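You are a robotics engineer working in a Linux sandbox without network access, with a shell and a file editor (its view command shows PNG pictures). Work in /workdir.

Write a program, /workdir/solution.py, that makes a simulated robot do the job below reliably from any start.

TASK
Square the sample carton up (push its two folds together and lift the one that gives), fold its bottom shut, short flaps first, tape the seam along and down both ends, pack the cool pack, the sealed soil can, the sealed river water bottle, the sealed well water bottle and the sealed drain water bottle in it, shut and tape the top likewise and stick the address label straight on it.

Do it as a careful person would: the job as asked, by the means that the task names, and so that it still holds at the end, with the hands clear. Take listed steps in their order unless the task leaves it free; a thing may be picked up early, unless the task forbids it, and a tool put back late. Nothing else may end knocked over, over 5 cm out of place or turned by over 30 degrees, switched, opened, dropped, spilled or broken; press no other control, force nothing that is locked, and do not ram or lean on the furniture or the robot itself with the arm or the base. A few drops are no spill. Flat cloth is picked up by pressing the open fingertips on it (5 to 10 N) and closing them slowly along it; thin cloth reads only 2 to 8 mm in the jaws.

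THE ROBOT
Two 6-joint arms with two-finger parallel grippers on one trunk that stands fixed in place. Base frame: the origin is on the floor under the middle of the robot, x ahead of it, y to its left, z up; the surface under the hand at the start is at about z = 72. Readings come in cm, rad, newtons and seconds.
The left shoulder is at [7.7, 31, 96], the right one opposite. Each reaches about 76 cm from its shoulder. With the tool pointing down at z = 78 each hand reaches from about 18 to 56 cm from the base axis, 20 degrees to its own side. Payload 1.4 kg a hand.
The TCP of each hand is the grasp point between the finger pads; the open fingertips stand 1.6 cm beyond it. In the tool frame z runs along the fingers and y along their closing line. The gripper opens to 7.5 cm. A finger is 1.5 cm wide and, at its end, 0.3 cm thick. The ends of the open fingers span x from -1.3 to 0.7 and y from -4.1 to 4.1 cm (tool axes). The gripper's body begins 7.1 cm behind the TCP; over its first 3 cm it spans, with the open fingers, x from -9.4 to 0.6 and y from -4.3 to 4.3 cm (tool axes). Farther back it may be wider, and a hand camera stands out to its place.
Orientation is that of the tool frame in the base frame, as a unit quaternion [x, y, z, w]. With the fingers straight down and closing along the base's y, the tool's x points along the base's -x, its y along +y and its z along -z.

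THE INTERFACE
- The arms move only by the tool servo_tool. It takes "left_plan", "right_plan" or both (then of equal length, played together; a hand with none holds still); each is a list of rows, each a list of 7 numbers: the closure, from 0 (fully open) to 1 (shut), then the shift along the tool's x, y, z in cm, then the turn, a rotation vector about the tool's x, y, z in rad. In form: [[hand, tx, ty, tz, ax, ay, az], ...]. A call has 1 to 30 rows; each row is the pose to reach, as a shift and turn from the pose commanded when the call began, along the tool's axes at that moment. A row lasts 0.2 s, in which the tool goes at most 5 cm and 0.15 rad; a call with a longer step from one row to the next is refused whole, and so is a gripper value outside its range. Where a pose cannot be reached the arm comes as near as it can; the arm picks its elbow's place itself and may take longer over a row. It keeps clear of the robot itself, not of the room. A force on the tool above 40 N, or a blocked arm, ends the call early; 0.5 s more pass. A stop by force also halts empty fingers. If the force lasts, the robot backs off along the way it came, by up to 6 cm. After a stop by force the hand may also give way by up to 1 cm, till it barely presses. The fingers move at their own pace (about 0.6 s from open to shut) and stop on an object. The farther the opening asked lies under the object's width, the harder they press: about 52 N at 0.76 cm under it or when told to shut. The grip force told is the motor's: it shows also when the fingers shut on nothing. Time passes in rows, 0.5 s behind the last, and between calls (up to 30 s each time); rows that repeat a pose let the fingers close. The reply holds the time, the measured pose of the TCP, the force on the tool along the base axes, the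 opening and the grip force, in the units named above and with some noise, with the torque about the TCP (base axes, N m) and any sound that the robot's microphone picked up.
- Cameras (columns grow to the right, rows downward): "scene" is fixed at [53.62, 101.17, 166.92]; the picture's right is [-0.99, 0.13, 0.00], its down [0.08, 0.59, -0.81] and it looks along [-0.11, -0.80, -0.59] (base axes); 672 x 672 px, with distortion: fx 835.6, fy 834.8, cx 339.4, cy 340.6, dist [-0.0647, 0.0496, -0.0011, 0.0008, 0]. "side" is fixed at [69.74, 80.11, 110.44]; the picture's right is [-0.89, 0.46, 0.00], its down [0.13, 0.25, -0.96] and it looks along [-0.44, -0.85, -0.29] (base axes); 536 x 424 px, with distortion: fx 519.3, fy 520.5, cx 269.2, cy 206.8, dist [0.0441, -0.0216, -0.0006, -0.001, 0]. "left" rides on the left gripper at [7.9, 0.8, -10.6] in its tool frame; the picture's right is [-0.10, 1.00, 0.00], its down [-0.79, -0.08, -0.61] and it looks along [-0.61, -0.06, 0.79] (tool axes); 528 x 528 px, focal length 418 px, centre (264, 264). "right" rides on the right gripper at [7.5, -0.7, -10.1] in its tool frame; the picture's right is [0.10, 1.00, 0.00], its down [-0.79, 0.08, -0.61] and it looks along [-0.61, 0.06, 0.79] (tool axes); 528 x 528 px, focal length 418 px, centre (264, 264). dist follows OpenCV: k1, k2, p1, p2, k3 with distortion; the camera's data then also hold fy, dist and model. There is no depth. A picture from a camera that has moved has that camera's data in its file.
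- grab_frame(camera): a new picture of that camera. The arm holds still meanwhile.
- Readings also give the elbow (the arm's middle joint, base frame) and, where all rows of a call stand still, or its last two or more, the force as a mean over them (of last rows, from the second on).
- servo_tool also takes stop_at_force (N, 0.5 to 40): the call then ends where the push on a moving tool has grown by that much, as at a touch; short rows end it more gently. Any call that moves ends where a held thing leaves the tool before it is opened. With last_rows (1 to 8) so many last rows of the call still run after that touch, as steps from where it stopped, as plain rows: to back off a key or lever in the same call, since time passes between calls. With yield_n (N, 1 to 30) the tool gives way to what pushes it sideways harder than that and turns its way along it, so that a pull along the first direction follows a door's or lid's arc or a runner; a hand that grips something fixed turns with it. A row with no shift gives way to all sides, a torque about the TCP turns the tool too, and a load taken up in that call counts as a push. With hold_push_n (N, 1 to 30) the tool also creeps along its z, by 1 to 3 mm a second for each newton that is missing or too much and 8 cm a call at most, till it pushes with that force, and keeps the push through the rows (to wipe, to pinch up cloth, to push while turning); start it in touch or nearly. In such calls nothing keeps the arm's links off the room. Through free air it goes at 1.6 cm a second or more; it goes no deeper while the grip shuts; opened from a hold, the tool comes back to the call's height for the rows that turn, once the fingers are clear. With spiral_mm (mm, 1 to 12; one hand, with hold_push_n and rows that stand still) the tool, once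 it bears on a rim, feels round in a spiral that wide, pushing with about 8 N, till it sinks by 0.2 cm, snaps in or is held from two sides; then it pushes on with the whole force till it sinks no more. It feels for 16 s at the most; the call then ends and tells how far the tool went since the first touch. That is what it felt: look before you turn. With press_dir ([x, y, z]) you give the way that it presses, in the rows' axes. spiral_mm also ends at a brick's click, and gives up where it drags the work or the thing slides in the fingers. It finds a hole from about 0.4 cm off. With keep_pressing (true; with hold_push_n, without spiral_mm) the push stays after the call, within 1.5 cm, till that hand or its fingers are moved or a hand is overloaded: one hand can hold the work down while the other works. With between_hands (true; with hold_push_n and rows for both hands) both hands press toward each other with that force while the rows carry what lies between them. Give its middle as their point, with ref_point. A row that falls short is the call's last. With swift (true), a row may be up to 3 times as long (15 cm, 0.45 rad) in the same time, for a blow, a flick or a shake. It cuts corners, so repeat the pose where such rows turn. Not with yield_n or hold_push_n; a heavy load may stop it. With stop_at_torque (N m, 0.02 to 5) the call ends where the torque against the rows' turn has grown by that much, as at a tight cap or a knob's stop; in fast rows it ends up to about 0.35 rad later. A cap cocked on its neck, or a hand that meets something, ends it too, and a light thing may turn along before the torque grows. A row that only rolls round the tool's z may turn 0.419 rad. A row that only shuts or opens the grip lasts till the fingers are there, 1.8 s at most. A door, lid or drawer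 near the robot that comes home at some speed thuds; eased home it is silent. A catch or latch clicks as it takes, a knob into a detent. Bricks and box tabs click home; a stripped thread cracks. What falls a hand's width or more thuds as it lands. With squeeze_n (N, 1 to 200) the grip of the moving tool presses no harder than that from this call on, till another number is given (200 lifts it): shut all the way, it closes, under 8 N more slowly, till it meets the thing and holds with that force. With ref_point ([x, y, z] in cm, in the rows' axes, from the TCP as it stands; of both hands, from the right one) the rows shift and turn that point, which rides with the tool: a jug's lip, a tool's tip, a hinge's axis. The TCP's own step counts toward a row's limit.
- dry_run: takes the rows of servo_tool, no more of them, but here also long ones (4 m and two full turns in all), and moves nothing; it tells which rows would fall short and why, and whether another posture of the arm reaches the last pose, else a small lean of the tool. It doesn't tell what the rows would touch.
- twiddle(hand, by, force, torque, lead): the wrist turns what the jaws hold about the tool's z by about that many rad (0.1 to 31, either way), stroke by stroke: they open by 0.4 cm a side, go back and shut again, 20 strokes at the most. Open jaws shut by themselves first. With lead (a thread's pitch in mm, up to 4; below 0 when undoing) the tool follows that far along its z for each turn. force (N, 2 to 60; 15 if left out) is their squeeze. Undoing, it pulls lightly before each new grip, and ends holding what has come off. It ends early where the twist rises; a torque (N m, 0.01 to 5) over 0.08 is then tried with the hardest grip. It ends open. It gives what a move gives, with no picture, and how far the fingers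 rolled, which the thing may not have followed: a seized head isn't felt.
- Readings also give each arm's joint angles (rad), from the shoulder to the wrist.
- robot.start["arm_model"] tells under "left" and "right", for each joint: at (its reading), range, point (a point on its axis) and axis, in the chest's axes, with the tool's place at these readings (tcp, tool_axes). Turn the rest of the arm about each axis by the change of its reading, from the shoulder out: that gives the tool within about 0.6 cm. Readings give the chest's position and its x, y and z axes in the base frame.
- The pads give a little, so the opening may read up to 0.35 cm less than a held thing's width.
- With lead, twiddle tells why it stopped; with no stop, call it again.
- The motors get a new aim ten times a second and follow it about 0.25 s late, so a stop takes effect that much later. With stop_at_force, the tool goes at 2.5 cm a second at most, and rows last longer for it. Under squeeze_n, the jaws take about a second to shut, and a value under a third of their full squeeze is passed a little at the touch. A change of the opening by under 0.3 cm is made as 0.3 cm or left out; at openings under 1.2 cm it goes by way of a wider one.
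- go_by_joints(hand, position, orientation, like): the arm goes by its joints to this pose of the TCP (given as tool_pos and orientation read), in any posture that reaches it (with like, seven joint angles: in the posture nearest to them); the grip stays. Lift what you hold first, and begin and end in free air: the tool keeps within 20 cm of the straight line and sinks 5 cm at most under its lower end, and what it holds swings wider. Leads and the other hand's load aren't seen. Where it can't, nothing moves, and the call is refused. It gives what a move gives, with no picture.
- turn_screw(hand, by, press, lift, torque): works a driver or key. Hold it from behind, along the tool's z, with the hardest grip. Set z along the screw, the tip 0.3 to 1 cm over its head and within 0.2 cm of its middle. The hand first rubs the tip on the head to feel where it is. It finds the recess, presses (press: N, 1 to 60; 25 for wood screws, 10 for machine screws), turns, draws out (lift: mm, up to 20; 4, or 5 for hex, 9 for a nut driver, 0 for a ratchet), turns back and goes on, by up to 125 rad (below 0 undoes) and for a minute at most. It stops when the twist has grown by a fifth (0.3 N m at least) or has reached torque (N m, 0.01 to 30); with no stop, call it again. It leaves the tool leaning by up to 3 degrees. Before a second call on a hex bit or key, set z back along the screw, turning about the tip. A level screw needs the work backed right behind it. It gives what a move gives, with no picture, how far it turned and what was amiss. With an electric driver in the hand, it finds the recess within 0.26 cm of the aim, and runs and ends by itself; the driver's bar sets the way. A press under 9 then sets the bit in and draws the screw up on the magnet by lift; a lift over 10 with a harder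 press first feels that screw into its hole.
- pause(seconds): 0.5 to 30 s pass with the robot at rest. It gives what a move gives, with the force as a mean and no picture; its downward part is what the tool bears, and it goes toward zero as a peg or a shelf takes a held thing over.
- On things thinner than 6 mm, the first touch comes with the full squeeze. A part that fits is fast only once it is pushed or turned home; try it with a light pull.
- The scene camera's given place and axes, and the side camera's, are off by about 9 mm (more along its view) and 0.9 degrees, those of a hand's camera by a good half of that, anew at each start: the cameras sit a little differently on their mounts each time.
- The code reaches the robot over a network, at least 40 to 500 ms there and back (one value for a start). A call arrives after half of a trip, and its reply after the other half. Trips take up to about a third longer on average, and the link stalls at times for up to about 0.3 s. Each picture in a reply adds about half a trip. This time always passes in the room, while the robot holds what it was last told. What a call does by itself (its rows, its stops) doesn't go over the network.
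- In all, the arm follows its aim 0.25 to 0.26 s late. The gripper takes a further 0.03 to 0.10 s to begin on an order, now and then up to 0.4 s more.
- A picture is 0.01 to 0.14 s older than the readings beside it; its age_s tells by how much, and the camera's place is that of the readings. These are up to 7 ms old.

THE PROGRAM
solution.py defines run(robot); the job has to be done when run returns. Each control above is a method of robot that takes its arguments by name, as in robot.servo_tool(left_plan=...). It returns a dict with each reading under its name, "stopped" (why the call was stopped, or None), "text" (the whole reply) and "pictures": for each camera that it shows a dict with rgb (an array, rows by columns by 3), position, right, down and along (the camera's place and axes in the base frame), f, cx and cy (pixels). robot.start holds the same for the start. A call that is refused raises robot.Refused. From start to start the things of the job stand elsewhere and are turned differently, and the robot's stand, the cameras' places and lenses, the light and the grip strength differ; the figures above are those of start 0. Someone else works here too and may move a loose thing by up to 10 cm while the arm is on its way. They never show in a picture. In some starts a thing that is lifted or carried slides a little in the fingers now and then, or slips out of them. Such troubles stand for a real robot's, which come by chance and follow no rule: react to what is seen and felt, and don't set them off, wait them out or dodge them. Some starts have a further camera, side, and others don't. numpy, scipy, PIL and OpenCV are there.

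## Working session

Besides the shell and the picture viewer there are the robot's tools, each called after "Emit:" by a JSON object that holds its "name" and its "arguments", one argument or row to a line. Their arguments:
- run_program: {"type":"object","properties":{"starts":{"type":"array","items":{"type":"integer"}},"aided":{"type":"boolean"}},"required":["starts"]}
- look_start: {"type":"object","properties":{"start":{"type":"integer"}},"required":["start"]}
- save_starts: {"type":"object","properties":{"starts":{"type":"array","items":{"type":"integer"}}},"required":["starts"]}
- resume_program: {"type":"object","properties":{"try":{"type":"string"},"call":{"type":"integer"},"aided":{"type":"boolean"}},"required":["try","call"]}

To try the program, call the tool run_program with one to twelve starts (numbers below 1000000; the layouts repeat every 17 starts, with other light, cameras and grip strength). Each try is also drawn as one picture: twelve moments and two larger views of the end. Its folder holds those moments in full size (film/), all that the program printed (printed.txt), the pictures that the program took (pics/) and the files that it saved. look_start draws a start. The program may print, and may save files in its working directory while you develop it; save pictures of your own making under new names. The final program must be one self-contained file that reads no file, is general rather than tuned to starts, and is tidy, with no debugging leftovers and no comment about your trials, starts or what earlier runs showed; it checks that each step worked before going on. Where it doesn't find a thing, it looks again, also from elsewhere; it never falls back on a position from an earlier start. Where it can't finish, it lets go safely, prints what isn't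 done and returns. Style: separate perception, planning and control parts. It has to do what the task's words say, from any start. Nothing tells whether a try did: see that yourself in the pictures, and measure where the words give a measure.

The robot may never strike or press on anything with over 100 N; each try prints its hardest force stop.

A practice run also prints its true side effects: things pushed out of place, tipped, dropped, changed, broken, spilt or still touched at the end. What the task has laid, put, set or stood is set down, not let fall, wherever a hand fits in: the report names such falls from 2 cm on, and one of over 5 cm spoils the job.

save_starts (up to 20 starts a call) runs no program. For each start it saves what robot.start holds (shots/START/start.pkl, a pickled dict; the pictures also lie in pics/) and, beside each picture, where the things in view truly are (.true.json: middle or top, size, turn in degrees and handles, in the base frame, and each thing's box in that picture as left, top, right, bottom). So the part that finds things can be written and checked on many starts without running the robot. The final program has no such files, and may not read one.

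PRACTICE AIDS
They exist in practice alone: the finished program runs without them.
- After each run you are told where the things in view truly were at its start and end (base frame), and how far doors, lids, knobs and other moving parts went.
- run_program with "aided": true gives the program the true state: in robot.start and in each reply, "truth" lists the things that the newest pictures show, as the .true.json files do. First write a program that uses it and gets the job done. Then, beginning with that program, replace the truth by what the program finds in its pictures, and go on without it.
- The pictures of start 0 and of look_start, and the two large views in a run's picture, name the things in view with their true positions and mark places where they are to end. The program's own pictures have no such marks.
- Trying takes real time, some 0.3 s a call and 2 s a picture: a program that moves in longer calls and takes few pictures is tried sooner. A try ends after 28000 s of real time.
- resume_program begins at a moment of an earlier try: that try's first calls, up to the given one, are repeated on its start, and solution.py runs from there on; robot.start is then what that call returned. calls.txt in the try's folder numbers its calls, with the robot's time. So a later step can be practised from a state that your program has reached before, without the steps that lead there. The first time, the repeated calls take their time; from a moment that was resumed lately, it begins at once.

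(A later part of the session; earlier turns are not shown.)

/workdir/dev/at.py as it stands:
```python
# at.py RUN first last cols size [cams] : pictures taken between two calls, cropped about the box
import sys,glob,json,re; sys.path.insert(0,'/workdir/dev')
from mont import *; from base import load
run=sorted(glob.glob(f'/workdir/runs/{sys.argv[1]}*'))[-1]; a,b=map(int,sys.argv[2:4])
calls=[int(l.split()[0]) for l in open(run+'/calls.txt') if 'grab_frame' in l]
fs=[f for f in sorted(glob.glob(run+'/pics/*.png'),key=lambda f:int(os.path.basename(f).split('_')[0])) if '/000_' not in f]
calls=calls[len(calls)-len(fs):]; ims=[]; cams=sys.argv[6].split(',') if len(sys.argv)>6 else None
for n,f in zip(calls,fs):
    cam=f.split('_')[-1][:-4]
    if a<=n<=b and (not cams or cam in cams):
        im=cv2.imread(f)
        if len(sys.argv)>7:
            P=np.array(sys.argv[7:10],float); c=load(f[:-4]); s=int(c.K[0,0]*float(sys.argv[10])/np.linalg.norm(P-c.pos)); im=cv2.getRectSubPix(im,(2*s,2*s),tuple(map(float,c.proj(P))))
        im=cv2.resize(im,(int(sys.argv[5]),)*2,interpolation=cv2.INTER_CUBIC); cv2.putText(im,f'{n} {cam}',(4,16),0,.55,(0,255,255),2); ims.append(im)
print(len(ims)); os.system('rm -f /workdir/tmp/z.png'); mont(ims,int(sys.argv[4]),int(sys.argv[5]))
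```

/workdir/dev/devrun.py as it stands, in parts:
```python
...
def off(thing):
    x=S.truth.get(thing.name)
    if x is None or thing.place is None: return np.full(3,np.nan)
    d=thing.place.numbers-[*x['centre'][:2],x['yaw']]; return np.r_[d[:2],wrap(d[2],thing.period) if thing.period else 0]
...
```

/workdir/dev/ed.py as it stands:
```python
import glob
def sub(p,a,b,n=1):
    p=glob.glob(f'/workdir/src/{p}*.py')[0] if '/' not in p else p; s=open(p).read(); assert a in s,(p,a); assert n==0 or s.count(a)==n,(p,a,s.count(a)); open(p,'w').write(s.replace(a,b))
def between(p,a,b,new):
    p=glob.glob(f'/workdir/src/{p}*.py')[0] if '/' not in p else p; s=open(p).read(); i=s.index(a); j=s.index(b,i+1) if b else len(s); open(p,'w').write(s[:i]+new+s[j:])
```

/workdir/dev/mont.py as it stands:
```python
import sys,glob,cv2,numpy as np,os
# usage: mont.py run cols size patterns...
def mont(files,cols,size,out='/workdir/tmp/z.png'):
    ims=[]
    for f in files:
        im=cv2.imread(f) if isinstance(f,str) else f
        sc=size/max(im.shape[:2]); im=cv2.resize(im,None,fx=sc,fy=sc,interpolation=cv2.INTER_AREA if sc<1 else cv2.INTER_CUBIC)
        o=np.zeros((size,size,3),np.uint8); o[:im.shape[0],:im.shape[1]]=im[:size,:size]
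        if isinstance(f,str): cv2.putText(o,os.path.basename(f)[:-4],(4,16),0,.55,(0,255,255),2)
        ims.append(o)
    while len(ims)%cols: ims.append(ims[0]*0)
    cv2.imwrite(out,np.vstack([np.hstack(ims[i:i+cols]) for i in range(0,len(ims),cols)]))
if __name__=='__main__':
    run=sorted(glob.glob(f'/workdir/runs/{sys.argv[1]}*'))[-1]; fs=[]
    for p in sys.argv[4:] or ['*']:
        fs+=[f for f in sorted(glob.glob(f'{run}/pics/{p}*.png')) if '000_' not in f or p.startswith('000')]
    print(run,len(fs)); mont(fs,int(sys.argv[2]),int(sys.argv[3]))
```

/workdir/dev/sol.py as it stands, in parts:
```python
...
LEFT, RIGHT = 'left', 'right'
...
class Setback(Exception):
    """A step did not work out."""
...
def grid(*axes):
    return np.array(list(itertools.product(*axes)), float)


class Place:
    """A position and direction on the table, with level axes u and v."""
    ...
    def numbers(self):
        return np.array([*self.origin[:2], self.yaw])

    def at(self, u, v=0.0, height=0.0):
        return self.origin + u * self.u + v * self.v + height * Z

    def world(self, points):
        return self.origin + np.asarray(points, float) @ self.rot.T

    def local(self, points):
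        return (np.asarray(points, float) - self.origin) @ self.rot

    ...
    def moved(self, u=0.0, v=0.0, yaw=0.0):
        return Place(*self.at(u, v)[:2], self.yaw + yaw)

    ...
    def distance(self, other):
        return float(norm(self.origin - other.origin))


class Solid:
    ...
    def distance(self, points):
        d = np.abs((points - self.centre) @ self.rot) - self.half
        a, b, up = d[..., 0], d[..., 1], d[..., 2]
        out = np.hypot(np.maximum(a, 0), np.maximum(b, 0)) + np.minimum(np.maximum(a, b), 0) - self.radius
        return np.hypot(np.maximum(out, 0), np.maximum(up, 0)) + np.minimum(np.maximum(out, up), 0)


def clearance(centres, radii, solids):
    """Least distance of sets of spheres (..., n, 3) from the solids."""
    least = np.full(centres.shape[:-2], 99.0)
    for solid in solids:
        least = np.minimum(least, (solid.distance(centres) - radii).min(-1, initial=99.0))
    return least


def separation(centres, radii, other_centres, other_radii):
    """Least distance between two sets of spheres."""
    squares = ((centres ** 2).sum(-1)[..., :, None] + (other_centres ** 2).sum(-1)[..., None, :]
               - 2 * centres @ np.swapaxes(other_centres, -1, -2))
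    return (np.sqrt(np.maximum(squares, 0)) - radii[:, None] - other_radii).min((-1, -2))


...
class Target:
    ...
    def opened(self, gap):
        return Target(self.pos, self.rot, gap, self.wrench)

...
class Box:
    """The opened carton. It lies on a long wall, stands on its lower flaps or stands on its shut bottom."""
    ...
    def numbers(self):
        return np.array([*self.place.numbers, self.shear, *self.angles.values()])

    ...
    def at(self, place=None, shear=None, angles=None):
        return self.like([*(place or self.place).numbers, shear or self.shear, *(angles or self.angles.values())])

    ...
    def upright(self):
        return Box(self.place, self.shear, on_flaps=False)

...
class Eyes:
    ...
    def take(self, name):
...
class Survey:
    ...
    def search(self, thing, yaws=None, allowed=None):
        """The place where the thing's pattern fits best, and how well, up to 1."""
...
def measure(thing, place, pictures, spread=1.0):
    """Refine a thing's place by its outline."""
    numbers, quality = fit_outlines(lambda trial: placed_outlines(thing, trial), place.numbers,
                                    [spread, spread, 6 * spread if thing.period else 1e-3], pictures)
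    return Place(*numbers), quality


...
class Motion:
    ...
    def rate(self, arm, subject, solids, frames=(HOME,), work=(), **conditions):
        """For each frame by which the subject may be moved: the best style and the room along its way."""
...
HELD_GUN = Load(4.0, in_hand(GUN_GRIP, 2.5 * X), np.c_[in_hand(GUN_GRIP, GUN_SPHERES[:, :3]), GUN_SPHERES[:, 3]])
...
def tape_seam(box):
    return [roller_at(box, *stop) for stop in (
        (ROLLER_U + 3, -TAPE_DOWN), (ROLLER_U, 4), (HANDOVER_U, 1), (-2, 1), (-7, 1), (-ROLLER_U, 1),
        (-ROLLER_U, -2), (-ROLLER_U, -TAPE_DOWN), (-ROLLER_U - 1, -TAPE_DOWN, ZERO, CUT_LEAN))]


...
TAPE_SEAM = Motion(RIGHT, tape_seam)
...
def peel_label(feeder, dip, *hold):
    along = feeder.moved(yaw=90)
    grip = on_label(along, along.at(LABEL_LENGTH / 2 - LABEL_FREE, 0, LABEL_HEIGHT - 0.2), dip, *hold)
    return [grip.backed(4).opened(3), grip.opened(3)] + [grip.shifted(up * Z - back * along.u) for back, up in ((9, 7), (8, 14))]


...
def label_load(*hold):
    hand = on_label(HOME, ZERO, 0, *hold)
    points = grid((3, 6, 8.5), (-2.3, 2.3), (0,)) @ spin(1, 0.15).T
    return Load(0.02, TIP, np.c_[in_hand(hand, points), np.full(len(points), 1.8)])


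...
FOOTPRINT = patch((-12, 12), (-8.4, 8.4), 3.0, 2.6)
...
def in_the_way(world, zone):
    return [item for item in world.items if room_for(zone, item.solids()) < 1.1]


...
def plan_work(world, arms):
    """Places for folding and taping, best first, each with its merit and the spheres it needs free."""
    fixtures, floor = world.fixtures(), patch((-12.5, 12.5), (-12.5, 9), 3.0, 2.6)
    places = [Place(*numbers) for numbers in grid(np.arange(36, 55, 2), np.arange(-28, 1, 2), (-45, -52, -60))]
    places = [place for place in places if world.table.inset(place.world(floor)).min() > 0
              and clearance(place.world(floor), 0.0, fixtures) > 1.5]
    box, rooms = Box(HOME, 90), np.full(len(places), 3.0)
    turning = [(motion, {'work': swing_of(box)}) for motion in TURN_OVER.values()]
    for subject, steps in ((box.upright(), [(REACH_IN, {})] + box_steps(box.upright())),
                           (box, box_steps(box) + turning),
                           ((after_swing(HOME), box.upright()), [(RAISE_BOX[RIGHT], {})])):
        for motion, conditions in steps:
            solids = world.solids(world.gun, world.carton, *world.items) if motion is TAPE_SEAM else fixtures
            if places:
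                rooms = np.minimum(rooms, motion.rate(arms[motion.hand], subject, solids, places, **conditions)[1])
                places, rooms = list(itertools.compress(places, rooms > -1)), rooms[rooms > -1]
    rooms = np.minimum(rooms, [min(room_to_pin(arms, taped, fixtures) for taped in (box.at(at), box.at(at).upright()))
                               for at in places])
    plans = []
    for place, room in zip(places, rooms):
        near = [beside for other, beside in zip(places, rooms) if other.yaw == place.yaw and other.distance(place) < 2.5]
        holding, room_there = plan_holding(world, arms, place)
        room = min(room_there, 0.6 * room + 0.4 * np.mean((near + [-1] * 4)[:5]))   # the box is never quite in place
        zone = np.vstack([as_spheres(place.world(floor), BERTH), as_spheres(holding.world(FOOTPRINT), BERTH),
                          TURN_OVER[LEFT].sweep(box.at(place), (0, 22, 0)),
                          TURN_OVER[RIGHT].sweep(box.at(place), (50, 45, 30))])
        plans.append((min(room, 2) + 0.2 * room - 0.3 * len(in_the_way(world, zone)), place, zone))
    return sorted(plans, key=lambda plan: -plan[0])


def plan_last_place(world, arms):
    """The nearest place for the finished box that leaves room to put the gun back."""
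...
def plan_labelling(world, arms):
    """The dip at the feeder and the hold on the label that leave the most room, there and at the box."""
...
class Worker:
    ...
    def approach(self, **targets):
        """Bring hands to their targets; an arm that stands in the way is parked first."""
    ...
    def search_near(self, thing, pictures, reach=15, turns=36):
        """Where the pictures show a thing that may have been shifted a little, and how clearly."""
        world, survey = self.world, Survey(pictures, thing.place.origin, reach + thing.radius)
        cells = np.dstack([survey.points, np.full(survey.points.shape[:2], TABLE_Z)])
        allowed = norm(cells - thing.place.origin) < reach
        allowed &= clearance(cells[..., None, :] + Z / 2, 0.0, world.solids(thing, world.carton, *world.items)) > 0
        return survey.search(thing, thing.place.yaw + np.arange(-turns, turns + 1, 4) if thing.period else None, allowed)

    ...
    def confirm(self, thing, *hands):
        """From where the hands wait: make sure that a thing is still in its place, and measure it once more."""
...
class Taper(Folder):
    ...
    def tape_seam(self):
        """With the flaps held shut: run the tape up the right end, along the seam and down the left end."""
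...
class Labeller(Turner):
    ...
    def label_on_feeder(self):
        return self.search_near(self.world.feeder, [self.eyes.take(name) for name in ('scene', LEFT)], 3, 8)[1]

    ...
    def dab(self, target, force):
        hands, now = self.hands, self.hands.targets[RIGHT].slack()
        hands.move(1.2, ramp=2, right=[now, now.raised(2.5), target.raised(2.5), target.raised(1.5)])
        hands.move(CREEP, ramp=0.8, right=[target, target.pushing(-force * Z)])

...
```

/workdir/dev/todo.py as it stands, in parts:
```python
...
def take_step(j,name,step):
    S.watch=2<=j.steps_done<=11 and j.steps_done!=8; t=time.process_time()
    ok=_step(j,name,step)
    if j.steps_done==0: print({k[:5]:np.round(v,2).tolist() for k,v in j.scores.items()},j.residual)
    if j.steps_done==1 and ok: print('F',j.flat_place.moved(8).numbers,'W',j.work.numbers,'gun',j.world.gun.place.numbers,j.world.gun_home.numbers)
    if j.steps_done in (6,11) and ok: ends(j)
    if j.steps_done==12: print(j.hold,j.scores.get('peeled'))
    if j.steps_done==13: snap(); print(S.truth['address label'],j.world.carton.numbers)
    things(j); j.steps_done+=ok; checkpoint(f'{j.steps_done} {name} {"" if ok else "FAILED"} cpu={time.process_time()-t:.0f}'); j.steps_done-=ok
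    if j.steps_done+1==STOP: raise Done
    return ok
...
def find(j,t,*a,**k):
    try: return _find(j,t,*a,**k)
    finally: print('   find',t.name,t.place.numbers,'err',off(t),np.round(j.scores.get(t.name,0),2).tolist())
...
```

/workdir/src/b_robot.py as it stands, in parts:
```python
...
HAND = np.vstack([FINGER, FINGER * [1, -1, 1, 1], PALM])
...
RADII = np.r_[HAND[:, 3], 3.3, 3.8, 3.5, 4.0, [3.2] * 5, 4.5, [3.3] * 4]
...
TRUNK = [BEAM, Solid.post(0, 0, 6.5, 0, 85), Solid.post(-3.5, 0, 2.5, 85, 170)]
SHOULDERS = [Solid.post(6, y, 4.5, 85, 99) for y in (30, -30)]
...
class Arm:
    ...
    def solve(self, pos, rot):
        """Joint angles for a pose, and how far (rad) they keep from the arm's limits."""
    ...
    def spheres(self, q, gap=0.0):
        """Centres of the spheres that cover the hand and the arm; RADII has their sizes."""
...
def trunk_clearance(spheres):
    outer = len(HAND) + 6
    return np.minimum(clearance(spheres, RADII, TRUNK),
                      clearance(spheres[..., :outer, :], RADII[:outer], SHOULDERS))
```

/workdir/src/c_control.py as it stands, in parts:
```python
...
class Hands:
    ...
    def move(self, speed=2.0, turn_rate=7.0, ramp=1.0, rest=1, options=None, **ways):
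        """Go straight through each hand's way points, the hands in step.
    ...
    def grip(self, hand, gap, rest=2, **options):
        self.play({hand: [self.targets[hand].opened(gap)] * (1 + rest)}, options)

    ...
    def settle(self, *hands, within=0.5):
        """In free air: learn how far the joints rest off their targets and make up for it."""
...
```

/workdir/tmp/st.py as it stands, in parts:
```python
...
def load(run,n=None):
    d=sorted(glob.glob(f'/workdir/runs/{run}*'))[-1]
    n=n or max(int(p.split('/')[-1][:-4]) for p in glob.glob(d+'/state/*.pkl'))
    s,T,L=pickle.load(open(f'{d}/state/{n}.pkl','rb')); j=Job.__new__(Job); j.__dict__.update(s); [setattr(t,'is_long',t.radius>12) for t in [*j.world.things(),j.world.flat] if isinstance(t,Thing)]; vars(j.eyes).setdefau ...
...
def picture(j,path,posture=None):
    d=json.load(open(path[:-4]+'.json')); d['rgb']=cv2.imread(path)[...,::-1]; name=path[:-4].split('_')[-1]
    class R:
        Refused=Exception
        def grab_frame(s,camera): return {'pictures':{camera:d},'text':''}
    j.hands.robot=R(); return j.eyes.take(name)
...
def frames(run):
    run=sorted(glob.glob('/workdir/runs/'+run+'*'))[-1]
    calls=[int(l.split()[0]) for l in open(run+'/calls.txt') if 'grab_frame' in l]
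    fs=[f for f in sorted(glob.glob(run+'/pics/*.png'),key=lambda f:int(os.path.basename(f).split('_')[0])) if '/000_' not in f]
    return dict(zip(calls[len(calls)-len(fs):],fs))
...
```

```bash
cd /workdir/tmp; cat > k11.py <<'EOF'
from st import *
j,T=load('141_start71',None); w=j.world; arm=j.arms[RIGHT]
for nums in ((38,-16,-60),(42,-16,-60),(42,-16,-55),(38,-16,-55)):
  for b in (Box(Place(*nums),90),Box(Place(*nums),90).upright()):
    out=[]
    for t in tape_seam(b):
        q,lee=arm.solve(t.pos,t.rot); S=arm.spheres(q,0); load=t.pos+HELD_GUN.spheres[:,:3]@t.rot.T; links=slice(len(HAND)+4,None)
        d={'ik':20*lee,'tr':trunk_clearance(S)-1.5,'ld':clearance(load,HELD_GUN.spheres[:,3],[*TRUNK,*SHOULDERS]),'self':separation(load,HELD_GUN.spheres[:,3],S[links],RADII[links])}
        k=min(d,key=d.get); out.append(f'{k}{d[k]:.1f}')
    print(nums,b.on_flaps,*out)
EOF
python3 k11.py; grep -n "TRUNK\b" -A3 ../src/b_robot.py | head -30
```

```text
(38, -16, -60) True tr11.3 tr11.2 tr10.8 ik10.5 tr4.9 tr2.1 tr2.3 tr3.8 tr7.7
(38, -16, -60) False ik7.2 ik11.1 ik6.5 ik5.5 tr4.0 tr0.1 tr-0.5 tr0.7 tr3.4
(42, -16, -60) True tr11.5 tr11.4 tr11.1 tr11.3 tr8.0 tr5.0 tr5.4 tr7.0 tr10.6
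(42, -16, -60) False ik10.1 tr11.4 ik8.6 ik6.7 tr5.6 tr1.4 tr0.5 tr2.0 tr5.1
(42, -16, -55) True tr11.5 tr11.4 tr11.2 ik10.3 tr7.4 tr2.8 tr3.3 tr5.9 tr10.5
(42, -16, -55) False tr11.4 tr11.5 ik9.0 ik5.4 tr5.2 tr0.2 tr-0.2 tr1.3 tr4.6
(38, -16, -55) True tr11.4 tr11.3 tr10.9 ik9.4 tr4.1 tr-0.4 tr0.0 tr2.8 tr6.9
(38, -16, -55) False ik8.7 tr11.3 ik6.8 ik4.2 tr3.9 tr-0.4 tr-0.5 tr0.7 tr3.3
32:TRUNK = [BEAM, Solid.post(0, 0, 6.5, 0, 85), Solid.post(-3.5, 0, 2.5, 85, 170)]
33-SHOULDERS = [Solid.post(6, y, 4.5, 85, 99) for y in (30, -30)]
34-
35-
--
140:    return np.minimum(clearance(spheres, RADII, TRUNK),
141-                      clearance(spheres[..., :outer, :], RADII[:outer], SHOULDERS))
142-
143-
```

```bash
cd /workdir; awk '/checkpoint [0-9]* 12 tape the top  cpu/{f=1} /checkpoint [0-9]* 13 take the label  cpu/{f=0} f' runs/141_start80/log.txt | grep -vE "withdraw|park|let_go" | cut -c1-170 | head -64; cat src/p_label.py
```

```text
== checkpoint 843 12 tape the top  cpu=7 t=1952
#846 look_at:2469 R 62,-6,92 e0.1,0.0,0.3 a0 g7.5 
   find address label [ 68.3  -1.2 230.3] err [-1.2 -2.1 -1.7] [0.78, 0.94]
#848 approach:2427 L 62,4,81 e-0.4,-0.2,0.1 a0 g3.0 
#851 take_label:3381 L 62,4,81 e-0.3,-0.3,-0.4 a1 g3.0 
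#852 take_label:3382 L 62,4,81 e-0.1,0.2,-0.4 a0 g3.0 
#853 take_label:3381 L 64,2,79 e0.4,0.3,0.7 a1 g3.0 
#854 take_label:3382 L 64,2,79 e0.1,-0.0,0.2 a0 g3.0 
#855 take_label:3383 L 64,2,79 e0.1,-0.0,0.1 a0 g0.0 
#856 take_label:3384 L 58,7,93 e-0.2,0.1,-0.9 a1 g0.0 
Setback while trying to take the label: the label is still on its feeder
#868 look_at:2469 R 38,-23,104 e-0.0,0.0,-0.4 a1 g7.5 
   box  [ 42.  -12.9 -61.5  91.   86.5  87.3  91.5  83.2] err [-1.4 -1.3 -1.5  1.  -3.5 -3.   1.5 -6.9] (np.float64(0.9663461538461539), 2)
#872 look_at:2469 R 57,-8,98 e-0.4,-0.1,0.0 a0 g7.5 
   find address label [ 68.3  -1.2 230.3] err [-1.2 -2.1 -1.7] [0.81, 0.96]
#874 approach:2427 L 62,3,81 e-0.0,-0.3,-0.1 a1 g3.0 
#877 take_label:3381 L 61,3,81 e-0.1,0.0,-0.9 a1 g3.0 
#878 take_label:3382 L 61,3,81 e0.1,-0.0,0.1 a0 g3.0 
#879 take_label:3381 L 64,1,79 e0.3,-0.1,1.0 a2 g3.0 
#880 take_label:3382 L 64,1,79 e0.0,0.0,-0.0 a0 g3.0 
#881 take_label:3383 L 64,1,79 e-0.3,0.2,-0.7 a2 g0.0 
#882 take_label:3384 L 58,7,93 e-0.1,0.2,-0.6 a1 g0.0 
Setback while trying to take the label: the label is still on its feeder
#892 look_at:2469 R 34,-21,111 e-0.2,0.1,-0.1 a0 g7.5 
   box  [ 42.  -12.8 -61.2  90.6  85.9  83.8  91.6  79.4] err [ -1.4  -1.2  -1.2   0.6  -4.1  -6.5   1.6 -10.7] (np.float64(0.9754901960784313), 2)
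#896 look_at:2469 R 59,-4,93 e-0.2,0.3,0.1 a0 g7.5 
   find address label [ 68.2  -1.1 230.7] err [-1.3 -2.  -1.3] [0.81, 0.98]
#899 approach:2427 L 62,3,81 e-0.3,0.1,0.2 a0 g3.0 
#902 take_label:3381 L 61,3,81 e-0.4,0.2,-0.6 a1 g3.0 
#903 take_label:3382 L 61,3,81 e0.1,0.1,-0.1 a1 g3.0 
#904 take_label:3381 L 64,1,79 e0.4,-0.1,0.7 a1 g3.0 
#905 take_label:3382 L 64,1,79 e-0.1,-0.3,-0.1 a1 g3.0 
#906 take_label:3383 L 64,1,79 e0.1,-0.5,0.6 a2 g0.0 
#907 take_label:3384 L 58,7,93 e0.0,0.1,-0.6 a1 g0.0 
(0, 15, -90) 0.008995218202471733
   off leafl[-2.3 -0.3 -2.6] addre[ 4.8 -8.5 -3.7] tape [-1.7 -0.8 -0.1]


class Labeller(Turner):
    """Taking the label off its feeder and sticking it on the box."""

    hold = None                          # how the label lies in the left hand

    def label_on_feeder(self):
        return self.search_near(self.world.feeder, [self.eyes.take(name) for name in ('scene', LEFT)], 3, 8)[1]

    def take_label(self):
        hands, feeder = self.hands, self.world.feeder
        self.find(feeder)
        (dip, self.hold), room = plan_labelling(self.world, self.arms)
        if room < -1.5:
            raise Setback('no room to take the label')
        self.approach(left=peel_label(feeder.place, dip, *self.hold)[0])
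        feeder.place = self.confirm(feeder, LEFT)
        hover, grip, *away = peel_label(feeder.place, dip, *self.hold)
        for target in (hover, grip):
            hands.move(0.8, left=target)
            hands.settle(LEFT, within=0.3)
        hands.grip(LEFT, 0)
        hands.move(0.8, left=away)
        self.scores['peeled'] = self.label_on_feeder()
        if self.scores['peeled'] > 0.6:
            raise Setback('the label is still on its feeder')
        hands.loads[LEFT], self.world.label_waiting = label_load(*self.hold), False

    def dab(self, target, force):
        hands, now = self.hands, self.hands.targets[RIGHT].slack()
        hands.move(1.2, ramp=2, right=[now, now.raised(2.5), target.raised(2.5), target.raised(1.5)])
        hands.move(CREEP, ramp=0.8, right=[target, target.pushing(-force * Z)])

    def lay_label(self):
        """Lay the label down from its far end, pin it and draw the fingers out."""
        hands, hold, box = self.hands, self.hold, self.find_box(1, 1, (RIGHT,))
        above, high, low, out = lay_label(box, *hold)
        there = self.arms[LEFT].spheres(self.arms[LEFT].solve(low.pos, low.rot)[0], 1), WIDE_RADII
        far, middle, _ = self.way(DAB_LABEL, box, other=there)
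        self.approach(left=above)
        self.confirm_box(LEFT)
        hands.move(1.0, left=high)
        hands.settle(LEFT, within=0.3)
        hands.loads[LEFT] = Load()
        hands.move(0.5, left=[laying_label(box, angle, *hold) for angle in (38, 30)])
        self.travel(RIGHT, far.raised(6))
        self.dab(far, 8)
        hands.move(0.5, left=[laying_label(box, angle, *hold).pushing(-2 * box.place.u) for angle in (22, 14, 7)])
        self.dab(middle, 13)
        hands.relax(LEFT)
        hands.grip(LEFT, 0.9)
        hands.move(0.5, left=out.opened(0.9))
        hands.move(1.2, ramp=2, left=out.opened(0.9).raised(8), right=[middle, middle.raised(4)])

    def stick_label(self):
        """Lay the label on the box and dab it down along its length."""
        if self.hands.loads[LEFT].weight:
            self.lay_label()
        self.park(LEFT)
        spots = self.way(DAB_LABEL, self.world.carton)
        self.travel(RIGHT, spots[1].raised(4))
        for spot in spots[::-1]:
            self.dab(spot, 10)
        self.hands.move(1.2, ramp=2, right=[spots[0], spots[0].raised(8)])
        if not any(map(self.label_shows, self.views_of(self.world.carton, (36, 50)))):
            raise Setback('the label is not on the box')

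    def label_shows(self, pictures):
        box = self.world.carton
        points = box.place.world(patch((-4, 4), (LABEL_V - 2, LABEL_V + 2), box.top, 1.0))
        classes = np.concatenate([picture.classes_at(points) for picture in pictures])
        return among(classes, SEEN - {CARD}).sum() > 10 + (classes == CARD).sum()
```

```bash
cd /workdir; python3 dev/at.py 141_start80 845 910 5 280 left,right 66 0.5 79 9; dev/show peel_label make_feeder; grep -n "^LABEL" src/*.py | cut -c1-200
```

```text
11
# b_things.py
def make_feeder():
    """The feeder, placed by its label: the label's free end points along -v."""
    pattern = [(patch((-3, 3), (-5, 3), LABEL_HEIGHT), {PALE}),
               (patch((-3, 3), (4.7, 4.7), LABEL_HEIGHT), {BLUE, AZURE}),
               (np.vstack([patch((u, u), (0, 7), LABEL_HEIGHT) for u in (-4.9, 4.9)]), DULL),
               (patch((-3, 3), (7.2, 7.2), LABEL_HEIGHT), DULL)]
    outlines = [([cuboid((-3.8, 3.8), (-5.7, 5.7), (LABEL_HEIGHT,))], {PALE, BLUE, AZURE}, DULL | {TABLE})]
    return Thing('address label', pattern, outlines, [((-6, 6), (-3.3, 8.5), (0, 7.5), 0)], 360)
# f_motions.py
def peel_label(feeder, dip, *hold):
    along = feeder.moved(yaw=90)
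    grip = on_label(along, along.at(LABEL_LENGTH / 2 - LABEL_FREE, 0, LABEL_HEIGHT - 0.2), dip, *hold)
    return [grip.backed(4).opened(3), grip.opened(3)] + [grip.shifted(up * Z - back * along.u) for back, up in ((9, 7), (8, 14))]
src/b_things.py:146:LABEL_HEIGHT, LABEL_LENGTH = 7.5, 11.4
src/f_motions.py:350:LABEL_FREE = 9.8                         # how far the label reaches beyond the fingertips
src/f_motions.py:351:LABEL_V = 3.5                            # its place beside the seam
src/f_motions.py:386:LABEL_HOLDS = list(itertools.product((0, 2.2, -2.2), (0, 15, -15, 21, -21, 30, -30), (-90, 90)))
```

View /workdir/tmp/z.png

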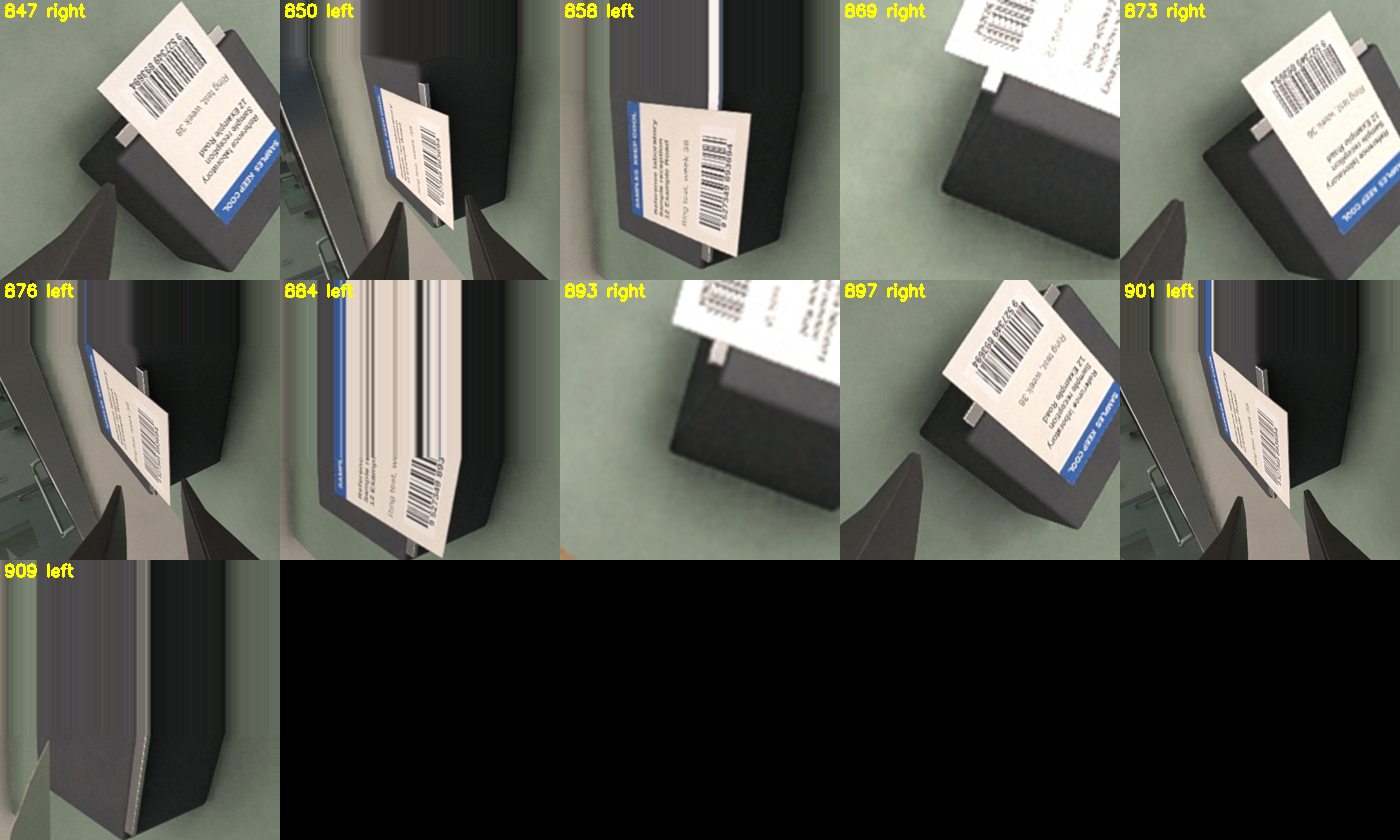

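```bash
cd /workdir/tmp; cat > k12.py <<'EOF'
from st import *
j,T=load('141_start80',843); F=frames('141_start80'); w=j.world; fd=w.feeder; fd.place=Place(68.3,-1.2,230.3)
P={n:picture(j,F[n]) for n in (845,847,849,850,857,858,875,876,884,900,901) if n in F}
print({n:F[n][-9:] for n in P}, T['address label'])
for S in ((847,),(850,),(858,),(850,858),(876,884),(849,850),(875,876),(900,901)):
    p,q=measure(fd,fd.place,[P[n] for n in S],*([0.7] if len(S)==2 and S[0]+1==S[1] else [])); print(S,p.numbers,fd.place.local(p.origin),round(q,2))
EOF
python3 k12.py; ../dev/show measure on_label Eyes.take
```

```text
{845: 'scene.png', 847: 'right.png', 849: 'scene.png', 850: '_left.png', 857: 'scene.png', 858: '_left.png', 875: 'scene.png', 876: '_left.png', 884: '_left.png', 900: 'scene.png', 901: '_left.png'} {'name': 'address label', 'centre': [69.5, 0.9, 79.5], 'size': [7.6, 11.4, 0.0], 'yaw': -128.0, 'tilt': 0, 'foot_top_z': [79.4, 79.6]}
(847,) [ 68.1  -0.9 230.5] [-0.2 -0.4  0. ] 0.93
(850,) [ 67.1  -1.2 229. ] [ 0.8 -0.9  0. ] 0.48
(858,) [ 67.5  -1.3 229.3] [ 0.6 -0.5  0. ] 0.93
(850, 858) [ 67.2  -1.2 229. ] [ 0.7 -0.8  0. ] 0.47
(876, 884) [ 66.9  -1.7 228.5] [ 1.3 -0.8  0. ] 0.38
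(849, 850) [ 67.1  -1.2 229. ] [ 0.8 -0.9  0. ] 0.4
(875, 876) [ 66.9  -1.7 228.4] [ 1.3 -0.8  0. ] 0.42
(900, 901) [ 67.   -1.7 229. ] [ 1.2 -0.7  0. ] 0.42
# d_perception.py
def measure(thing, place, pictures, spread=1.0):
    """Refine a thing's place by its outline."""
    numbers, quality = fit_outlines(lambda trial: placed_outlines(thing, trial), place.numbers,
                                    [spread, spread, 6 * spread if thing.period else 1e-3], pictures)
    return Place(*numbers), quality
# f_motions.py
def on_label(along, point, dip, aside, skew, roll):
    """The hand at a point of the label's middle line; a hold is how far aside of it, how askew and how rolled."""
    return Target.tip(point + aside * along.v, turn(along.v, dip) @ along.aim(skew, 0, roll), 0)
```

```bash
cd /workdir/tmp; cat > k13.py <<'EOF'
from st import *
import re
for d in sorted(glob.glob('/workdir/runs/1[34][0-9]_start*')):
    log=open(d+'/log.txt').read(); m=re.search(r'checkpoint (\d+) 13 take the label  cpu',log)
    if not m: continue
    run=os.path.basename(d); n=int(m[1]); j,T=load(run,n); F=frames(run); fd=j.world.feeder; j.world.label_waiting=True
    ks=sorted(k for k in F if k<=n)[-2:]; P=[picture(j,F[k]) for k in ks]
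    print(run,[F[k][-9:-4] for k in ks],j.hold,[round(j.search_near(fd,P,*a)[1],2) for a in ((3,8),(12,20),(14,36))],flush=True)
EOF
python3 k13.py; cd ..; awk '/checkpoint [0-9]* 14 stick/{f=1} f' runs/141_start68/log.txt | grep -vE "withdraw|park|let_go" | cut -c1-170 | head -24
```

```text
132_start36 ['scene', '_left'] (0, -90) [-0.07, -0.03, -0.02]
132_start37 ['scene', '_left'] (-15, -90) [0.07, 0.08, 0.08]
132_start43 ['scene', '_left'] (0, -90) [0.05, 0.05, 0.05]
132_start51 ['scene', '_left'] (0, -90) [0.09, 0.11, 0.11]
136_start55 ['scene', '_left'] (0, 0, -90) [0.05, 0.04, 0.04]
136_start57 ['scene', '_left'] (-2.2, 15, 90) [0.02, 0.01, 0.01]
136_start65 ['scene', '_left'] (0, 0, -90) [0.01, 0.05, 0.08]
136_start67 ['scene', '_left'] (0, -15, -90) [0.06, 0.06, 0.06]
136_start69 ['scene', '_left'] (0, 0, -90) [0.05, 0.06, 0.06]
141_start68 ['scene', '_left'] (0, 0, -90) [0.0, 0.01, 0.08]
141_start70 ['scene', '_left'] (0, 0, -90) [0.04, 0.05, 0.05]
141_start71 ['scene', '_left'] (0, -15, -90) [0.06, 0.06, 0.06]
141_start73 ['scene', '_left'] (0, 15, -90) [0.09, 0.09, 0.09]
141_start76 ['scene', '_left'] (0, 0, -90) [0.07, 0.08, 0.08]
141_start77 ['scene', '_left'] (0, -15, -90) [0.06, 0.06, 0.06]
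141_start80 ['scene', '_left'] (0, 15, -90) [0.01, 0.04, 0.05]
141_start81 ['scene', '_left'] (0, -15, -90) [0.02, 0.02, 0.02]
== checkpoint 738 14 stick the label on  cpu=1 t=1698
#741 look_at:2469 R 12,-52,94 e-0.1,-0.0,-0.3 a1 g7.4 
   find tape gun [  1.9 -52.7 353.7] err [-0.8  0.  -0.3] [0.79, 0.44]
#743 grasp_gun:3081 R 15,-58,80 e-0.0,0.3,-0.4 a1 g4.6 
#744 grasp_gun:3081 R 15,-58,80 e-0.2,0.0,0.0 a0 g4.6 
#747 descend:802 R 14,-57,75 e-0.1,-0.2,0.1 a1 g4.6 
#748 descend:804 R 14,-57,74 e-0.0,-0.3,0.1 a1 g4.6 
#749 grasp_gun:3085 R 14,-57,74 e0.0,-0.6,0.2 a1 g1.4 
Setback while trying to put the tape gun back: the tape gun is not in the fingers
#758 look_at:2469 R 37,-22,110 e-0.0,0.0,-0.2 a0 g7.5 
   box  [ 44.  -18.4 -60.   90.6  91.7  88.   88.9  96.1] err [-0.6 -0.4  0.   0.1  1.7 -2.3 -1.1  6.2] (np.float64(0.9856850715746421), 2)
#762 look_at:2469 R 10,-49,92 e-0.1,0.2,-0.3 a0 g7.5 
   find tape gun [  1.8 -59.1 379.4] err [-0.7  0.2  1.4] [0.74, 0.33]
#764 grasp_gun:3081 R 16,-59,81 e0.1,0.2,-0.3 a0 g4.6 
#767 descend:802 R 16,-59,76 e0.0,0.1,-0.2 a0 g4.6 
#768 descend:804 R 16,-59,74 e0.2,0.2,-0.1 a0 g4.6 
#769 grasp_gun:3085 R 16,-59,74 e0.1,0.1,-0.1 a0 g2.4 
#770 shift_gun:3100 R 12,-61,74 e-0.2,-1.3,0.0 a3 g2.4 
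#771 shift_gun:3101 R 12,-61,74 e-0.1,-0.6,0.1 a1 g2.4 
#772 release_gun:3092 R 12,-61,74 e0.2,0.8,-0.1 a2 g4.6 
#773 release_gun:3093 R 12,-61,81 e0.3,1.0,-0.3 a2 g4.6 
#775 look_at:2469 R 7,-51,96 e-0.0,0.0,-0.2 a0 g7.5 
   find tape gun [  2.3 -51.1 331.2] err [-0.7  0.  -0.8] [0.99, 0.53]
   off addre[14.9  8.9 13.7]
```

```bash
cd /workdir/dev; python3 - <<'EOF'
from ed import *
between('p_','    def label_on_feeder(self):','    def dab(','''    def peel(self, dip, deeper):
        """Pinch the label's free end and draw it off. Returns whether the feeder is then seen to be empty."""
        hands, feeder = self.hands, self.world.feeder
        hover, grip, *away = peel_label(feeder.place.moved(v=deeper), dip, *self.hold)
        for target in (hover, grip):
            hands.move(0.8, left=target)
            hands.settle(LEFT, within=0.3)
        hands.grip(LEFT, 0)
        hands.move(0.8, left=away)
        pictures = [self.eyes.take(name) for name in ('scene', LEFT)]
        place, score = self.search_near(feeder, pictures)
        if score < 0.35:
            return True
        if place.distance(feeder.place) > 3:
            feeder.place = place
            raise Setback('the feeder is not where it was')
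        feeder.place = measure(feeder, feeder.place, pictures)[0]
        hands.move(1.2, left=away[0].opened(3))
        return False

    def take_label(self):
        feeder = self.world.feeder
        self.find(feeder)
        (dip, self.hold), room = plan_labelling(self.world, self.arms)
        if room < -1.5:
            raise Setback('no room to take the label')
        self.approach(left=peel_label(feeder.place, dip, *self.hold)[0])
        feeder.place = self.confirm(feeder, LEFT)
        if not any(self.peel(dip, deeper) for deeper in (0, 0.2, 0.6)):
            raise Setback('the label is still on its feeder')
        self.hands.loads[LEFT], self.world.label_waiting = label_load(*self.hold), False

''')
sub('g_layout','''            solids = world.solids(world.gun, world.carton, *world.items) if motion is TAPE_SEAM else fixtures
            if places:
                rooms = np.minimum(rooms, motion.rate(arms[motion.hand], subject, solids, places, **conditions)[1])
''','''            taping = motion is TAPE_SEAM                            # the gun is then in the hand
            solids = world.solids(world.carton, *world.items, *[world.gun] * taping)
            if places:
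                ease_there = motion.rate(arms[motion.hand], subject, solids, places, **conditions)[1]
                rooms = np.minimum(rooms, ease_there + 1.0 * taping)
''')
sub('./todo.py',"print(j.hold,j.scores.get('peeled'))","print(j.hold)")
EOF
./build; cd ../tmp; cat > k14.py <<'EOF'
from st import *
import re
for run in sys.argv[1:]:
    d=sorted(glob.glob(f'/workdir/runs/{run}'))[-1]
    n=int(re.search(r'checkpoint (\d+) 2 make room  cpu',open(d+'/log.txt').read())[1])
    j,T=load(run,n); w=j.world; P=plan_work(w,j.arms)
    print(run,'L',int(run.split('start')[1])%17,j.work.numbers,[(round(float(m),1),*p.numbers.astype(int).tolist(),len(in_the_way(w,z))) for m,p,z in P[:3]],flush=True)
EOF
(python3 k14.py 136_start69 141_start71 141_start79 136_start67 > a.txt 2>&1 &) ; python3 k14.py 141_start70 141_start80 141_start73 136_start57; cat a.txt; cat > k15.py <<'EOF'
from st import *
j,T=load('141_start75',None); w=j.world; w.items=[]; w.gun.place=Place(35.9,-39.4,26)
for n in ((42,-12,-60),(42,-16,-60)):
    w.carton=Box(Place(*n),90,on_flaps=False).at(angles=[90]*4); print(clearance(w.carton.place.world(FOOTPRINT), 0.0, w.gun.solids(w.gun_home)),plan_last_place(w,j.arms).numbers)
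EOF
python3 k15.py
```

```text
141_start70 L 2 [ 42. -12. -60.] [(1.4, 42, -18, -60, 0), (1.2, 42, -16, -60, 0), (1.1, 40, -20, -60, 0)]
141_start80 L 12 [ 42. -12. -60.] [(0.7, 42, -12, -60, 0), (0.6, 40, -8, -52, 0), (0.6, 40, -10, -52, 0)]
141_start73 L 5 [ 42. -14. -60.] [(0.9, 40, -14, -60, 0), (0.9, 40, -12, -60, 0), (0.6, 38, -14, -60, 0)]
136_start57 L 6 [ 42. -18. -60.] [(1.0, 40, -18, -60, 0), (1.0, 40, -14, -60, 0), (0.6, 38, -16, -60, 0)]
136_start69 L 1 [ 40. -14. -60.] [(0.8, 40, -14, -60, 0), (0.8, 40, -12, -60, 0), (0.6, 38, -14, -60, 0)]
141_start71 L 3 [ 38. -16. -60.] [(0.5, 36, -16, -60, 0), (0.5, 36, -14, -60, 0), (0.5, 38, -16, -60, 0)]
141_start79 L 11 [ 42. -12. -60.] [(1.1, 42, -12, -60, 0), (1.0, 40, -12, -60, 0), (0.9, 40, -14, -60, 0)]
136_start67 L 16 [ 38. -20. -60.] [(0.5, 36, -18, -60, 0), (0.5, 38, -20, -60, 0), (0.3, 38, -18, -60, 0)]
-2.8000000000000056 [ 40.  -6. -60.]
-2.8000000000000056 [ 36.  -8. -60.]
```

```bash
cd /workdir/dev; python3 - <<'EOF'
from ed import *
sub('g_layout','grid(np.arange(36, 55, 2), np.arange(-28, 1, 2)','grid(np.arange(38, 55, 2), np.arange(-28, 1, 2)')
EOF
./build; python3 -m pyflakes sol.py 2>/dev/null | head; cat ../solution.py; ls once.py
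```

```text
import sys; sys.path.insert(0,'/workdir/dev')
def run(robot):
    import devrun; devrun.run(robot)ls: cannot access 'once.py': No such file or directory
```

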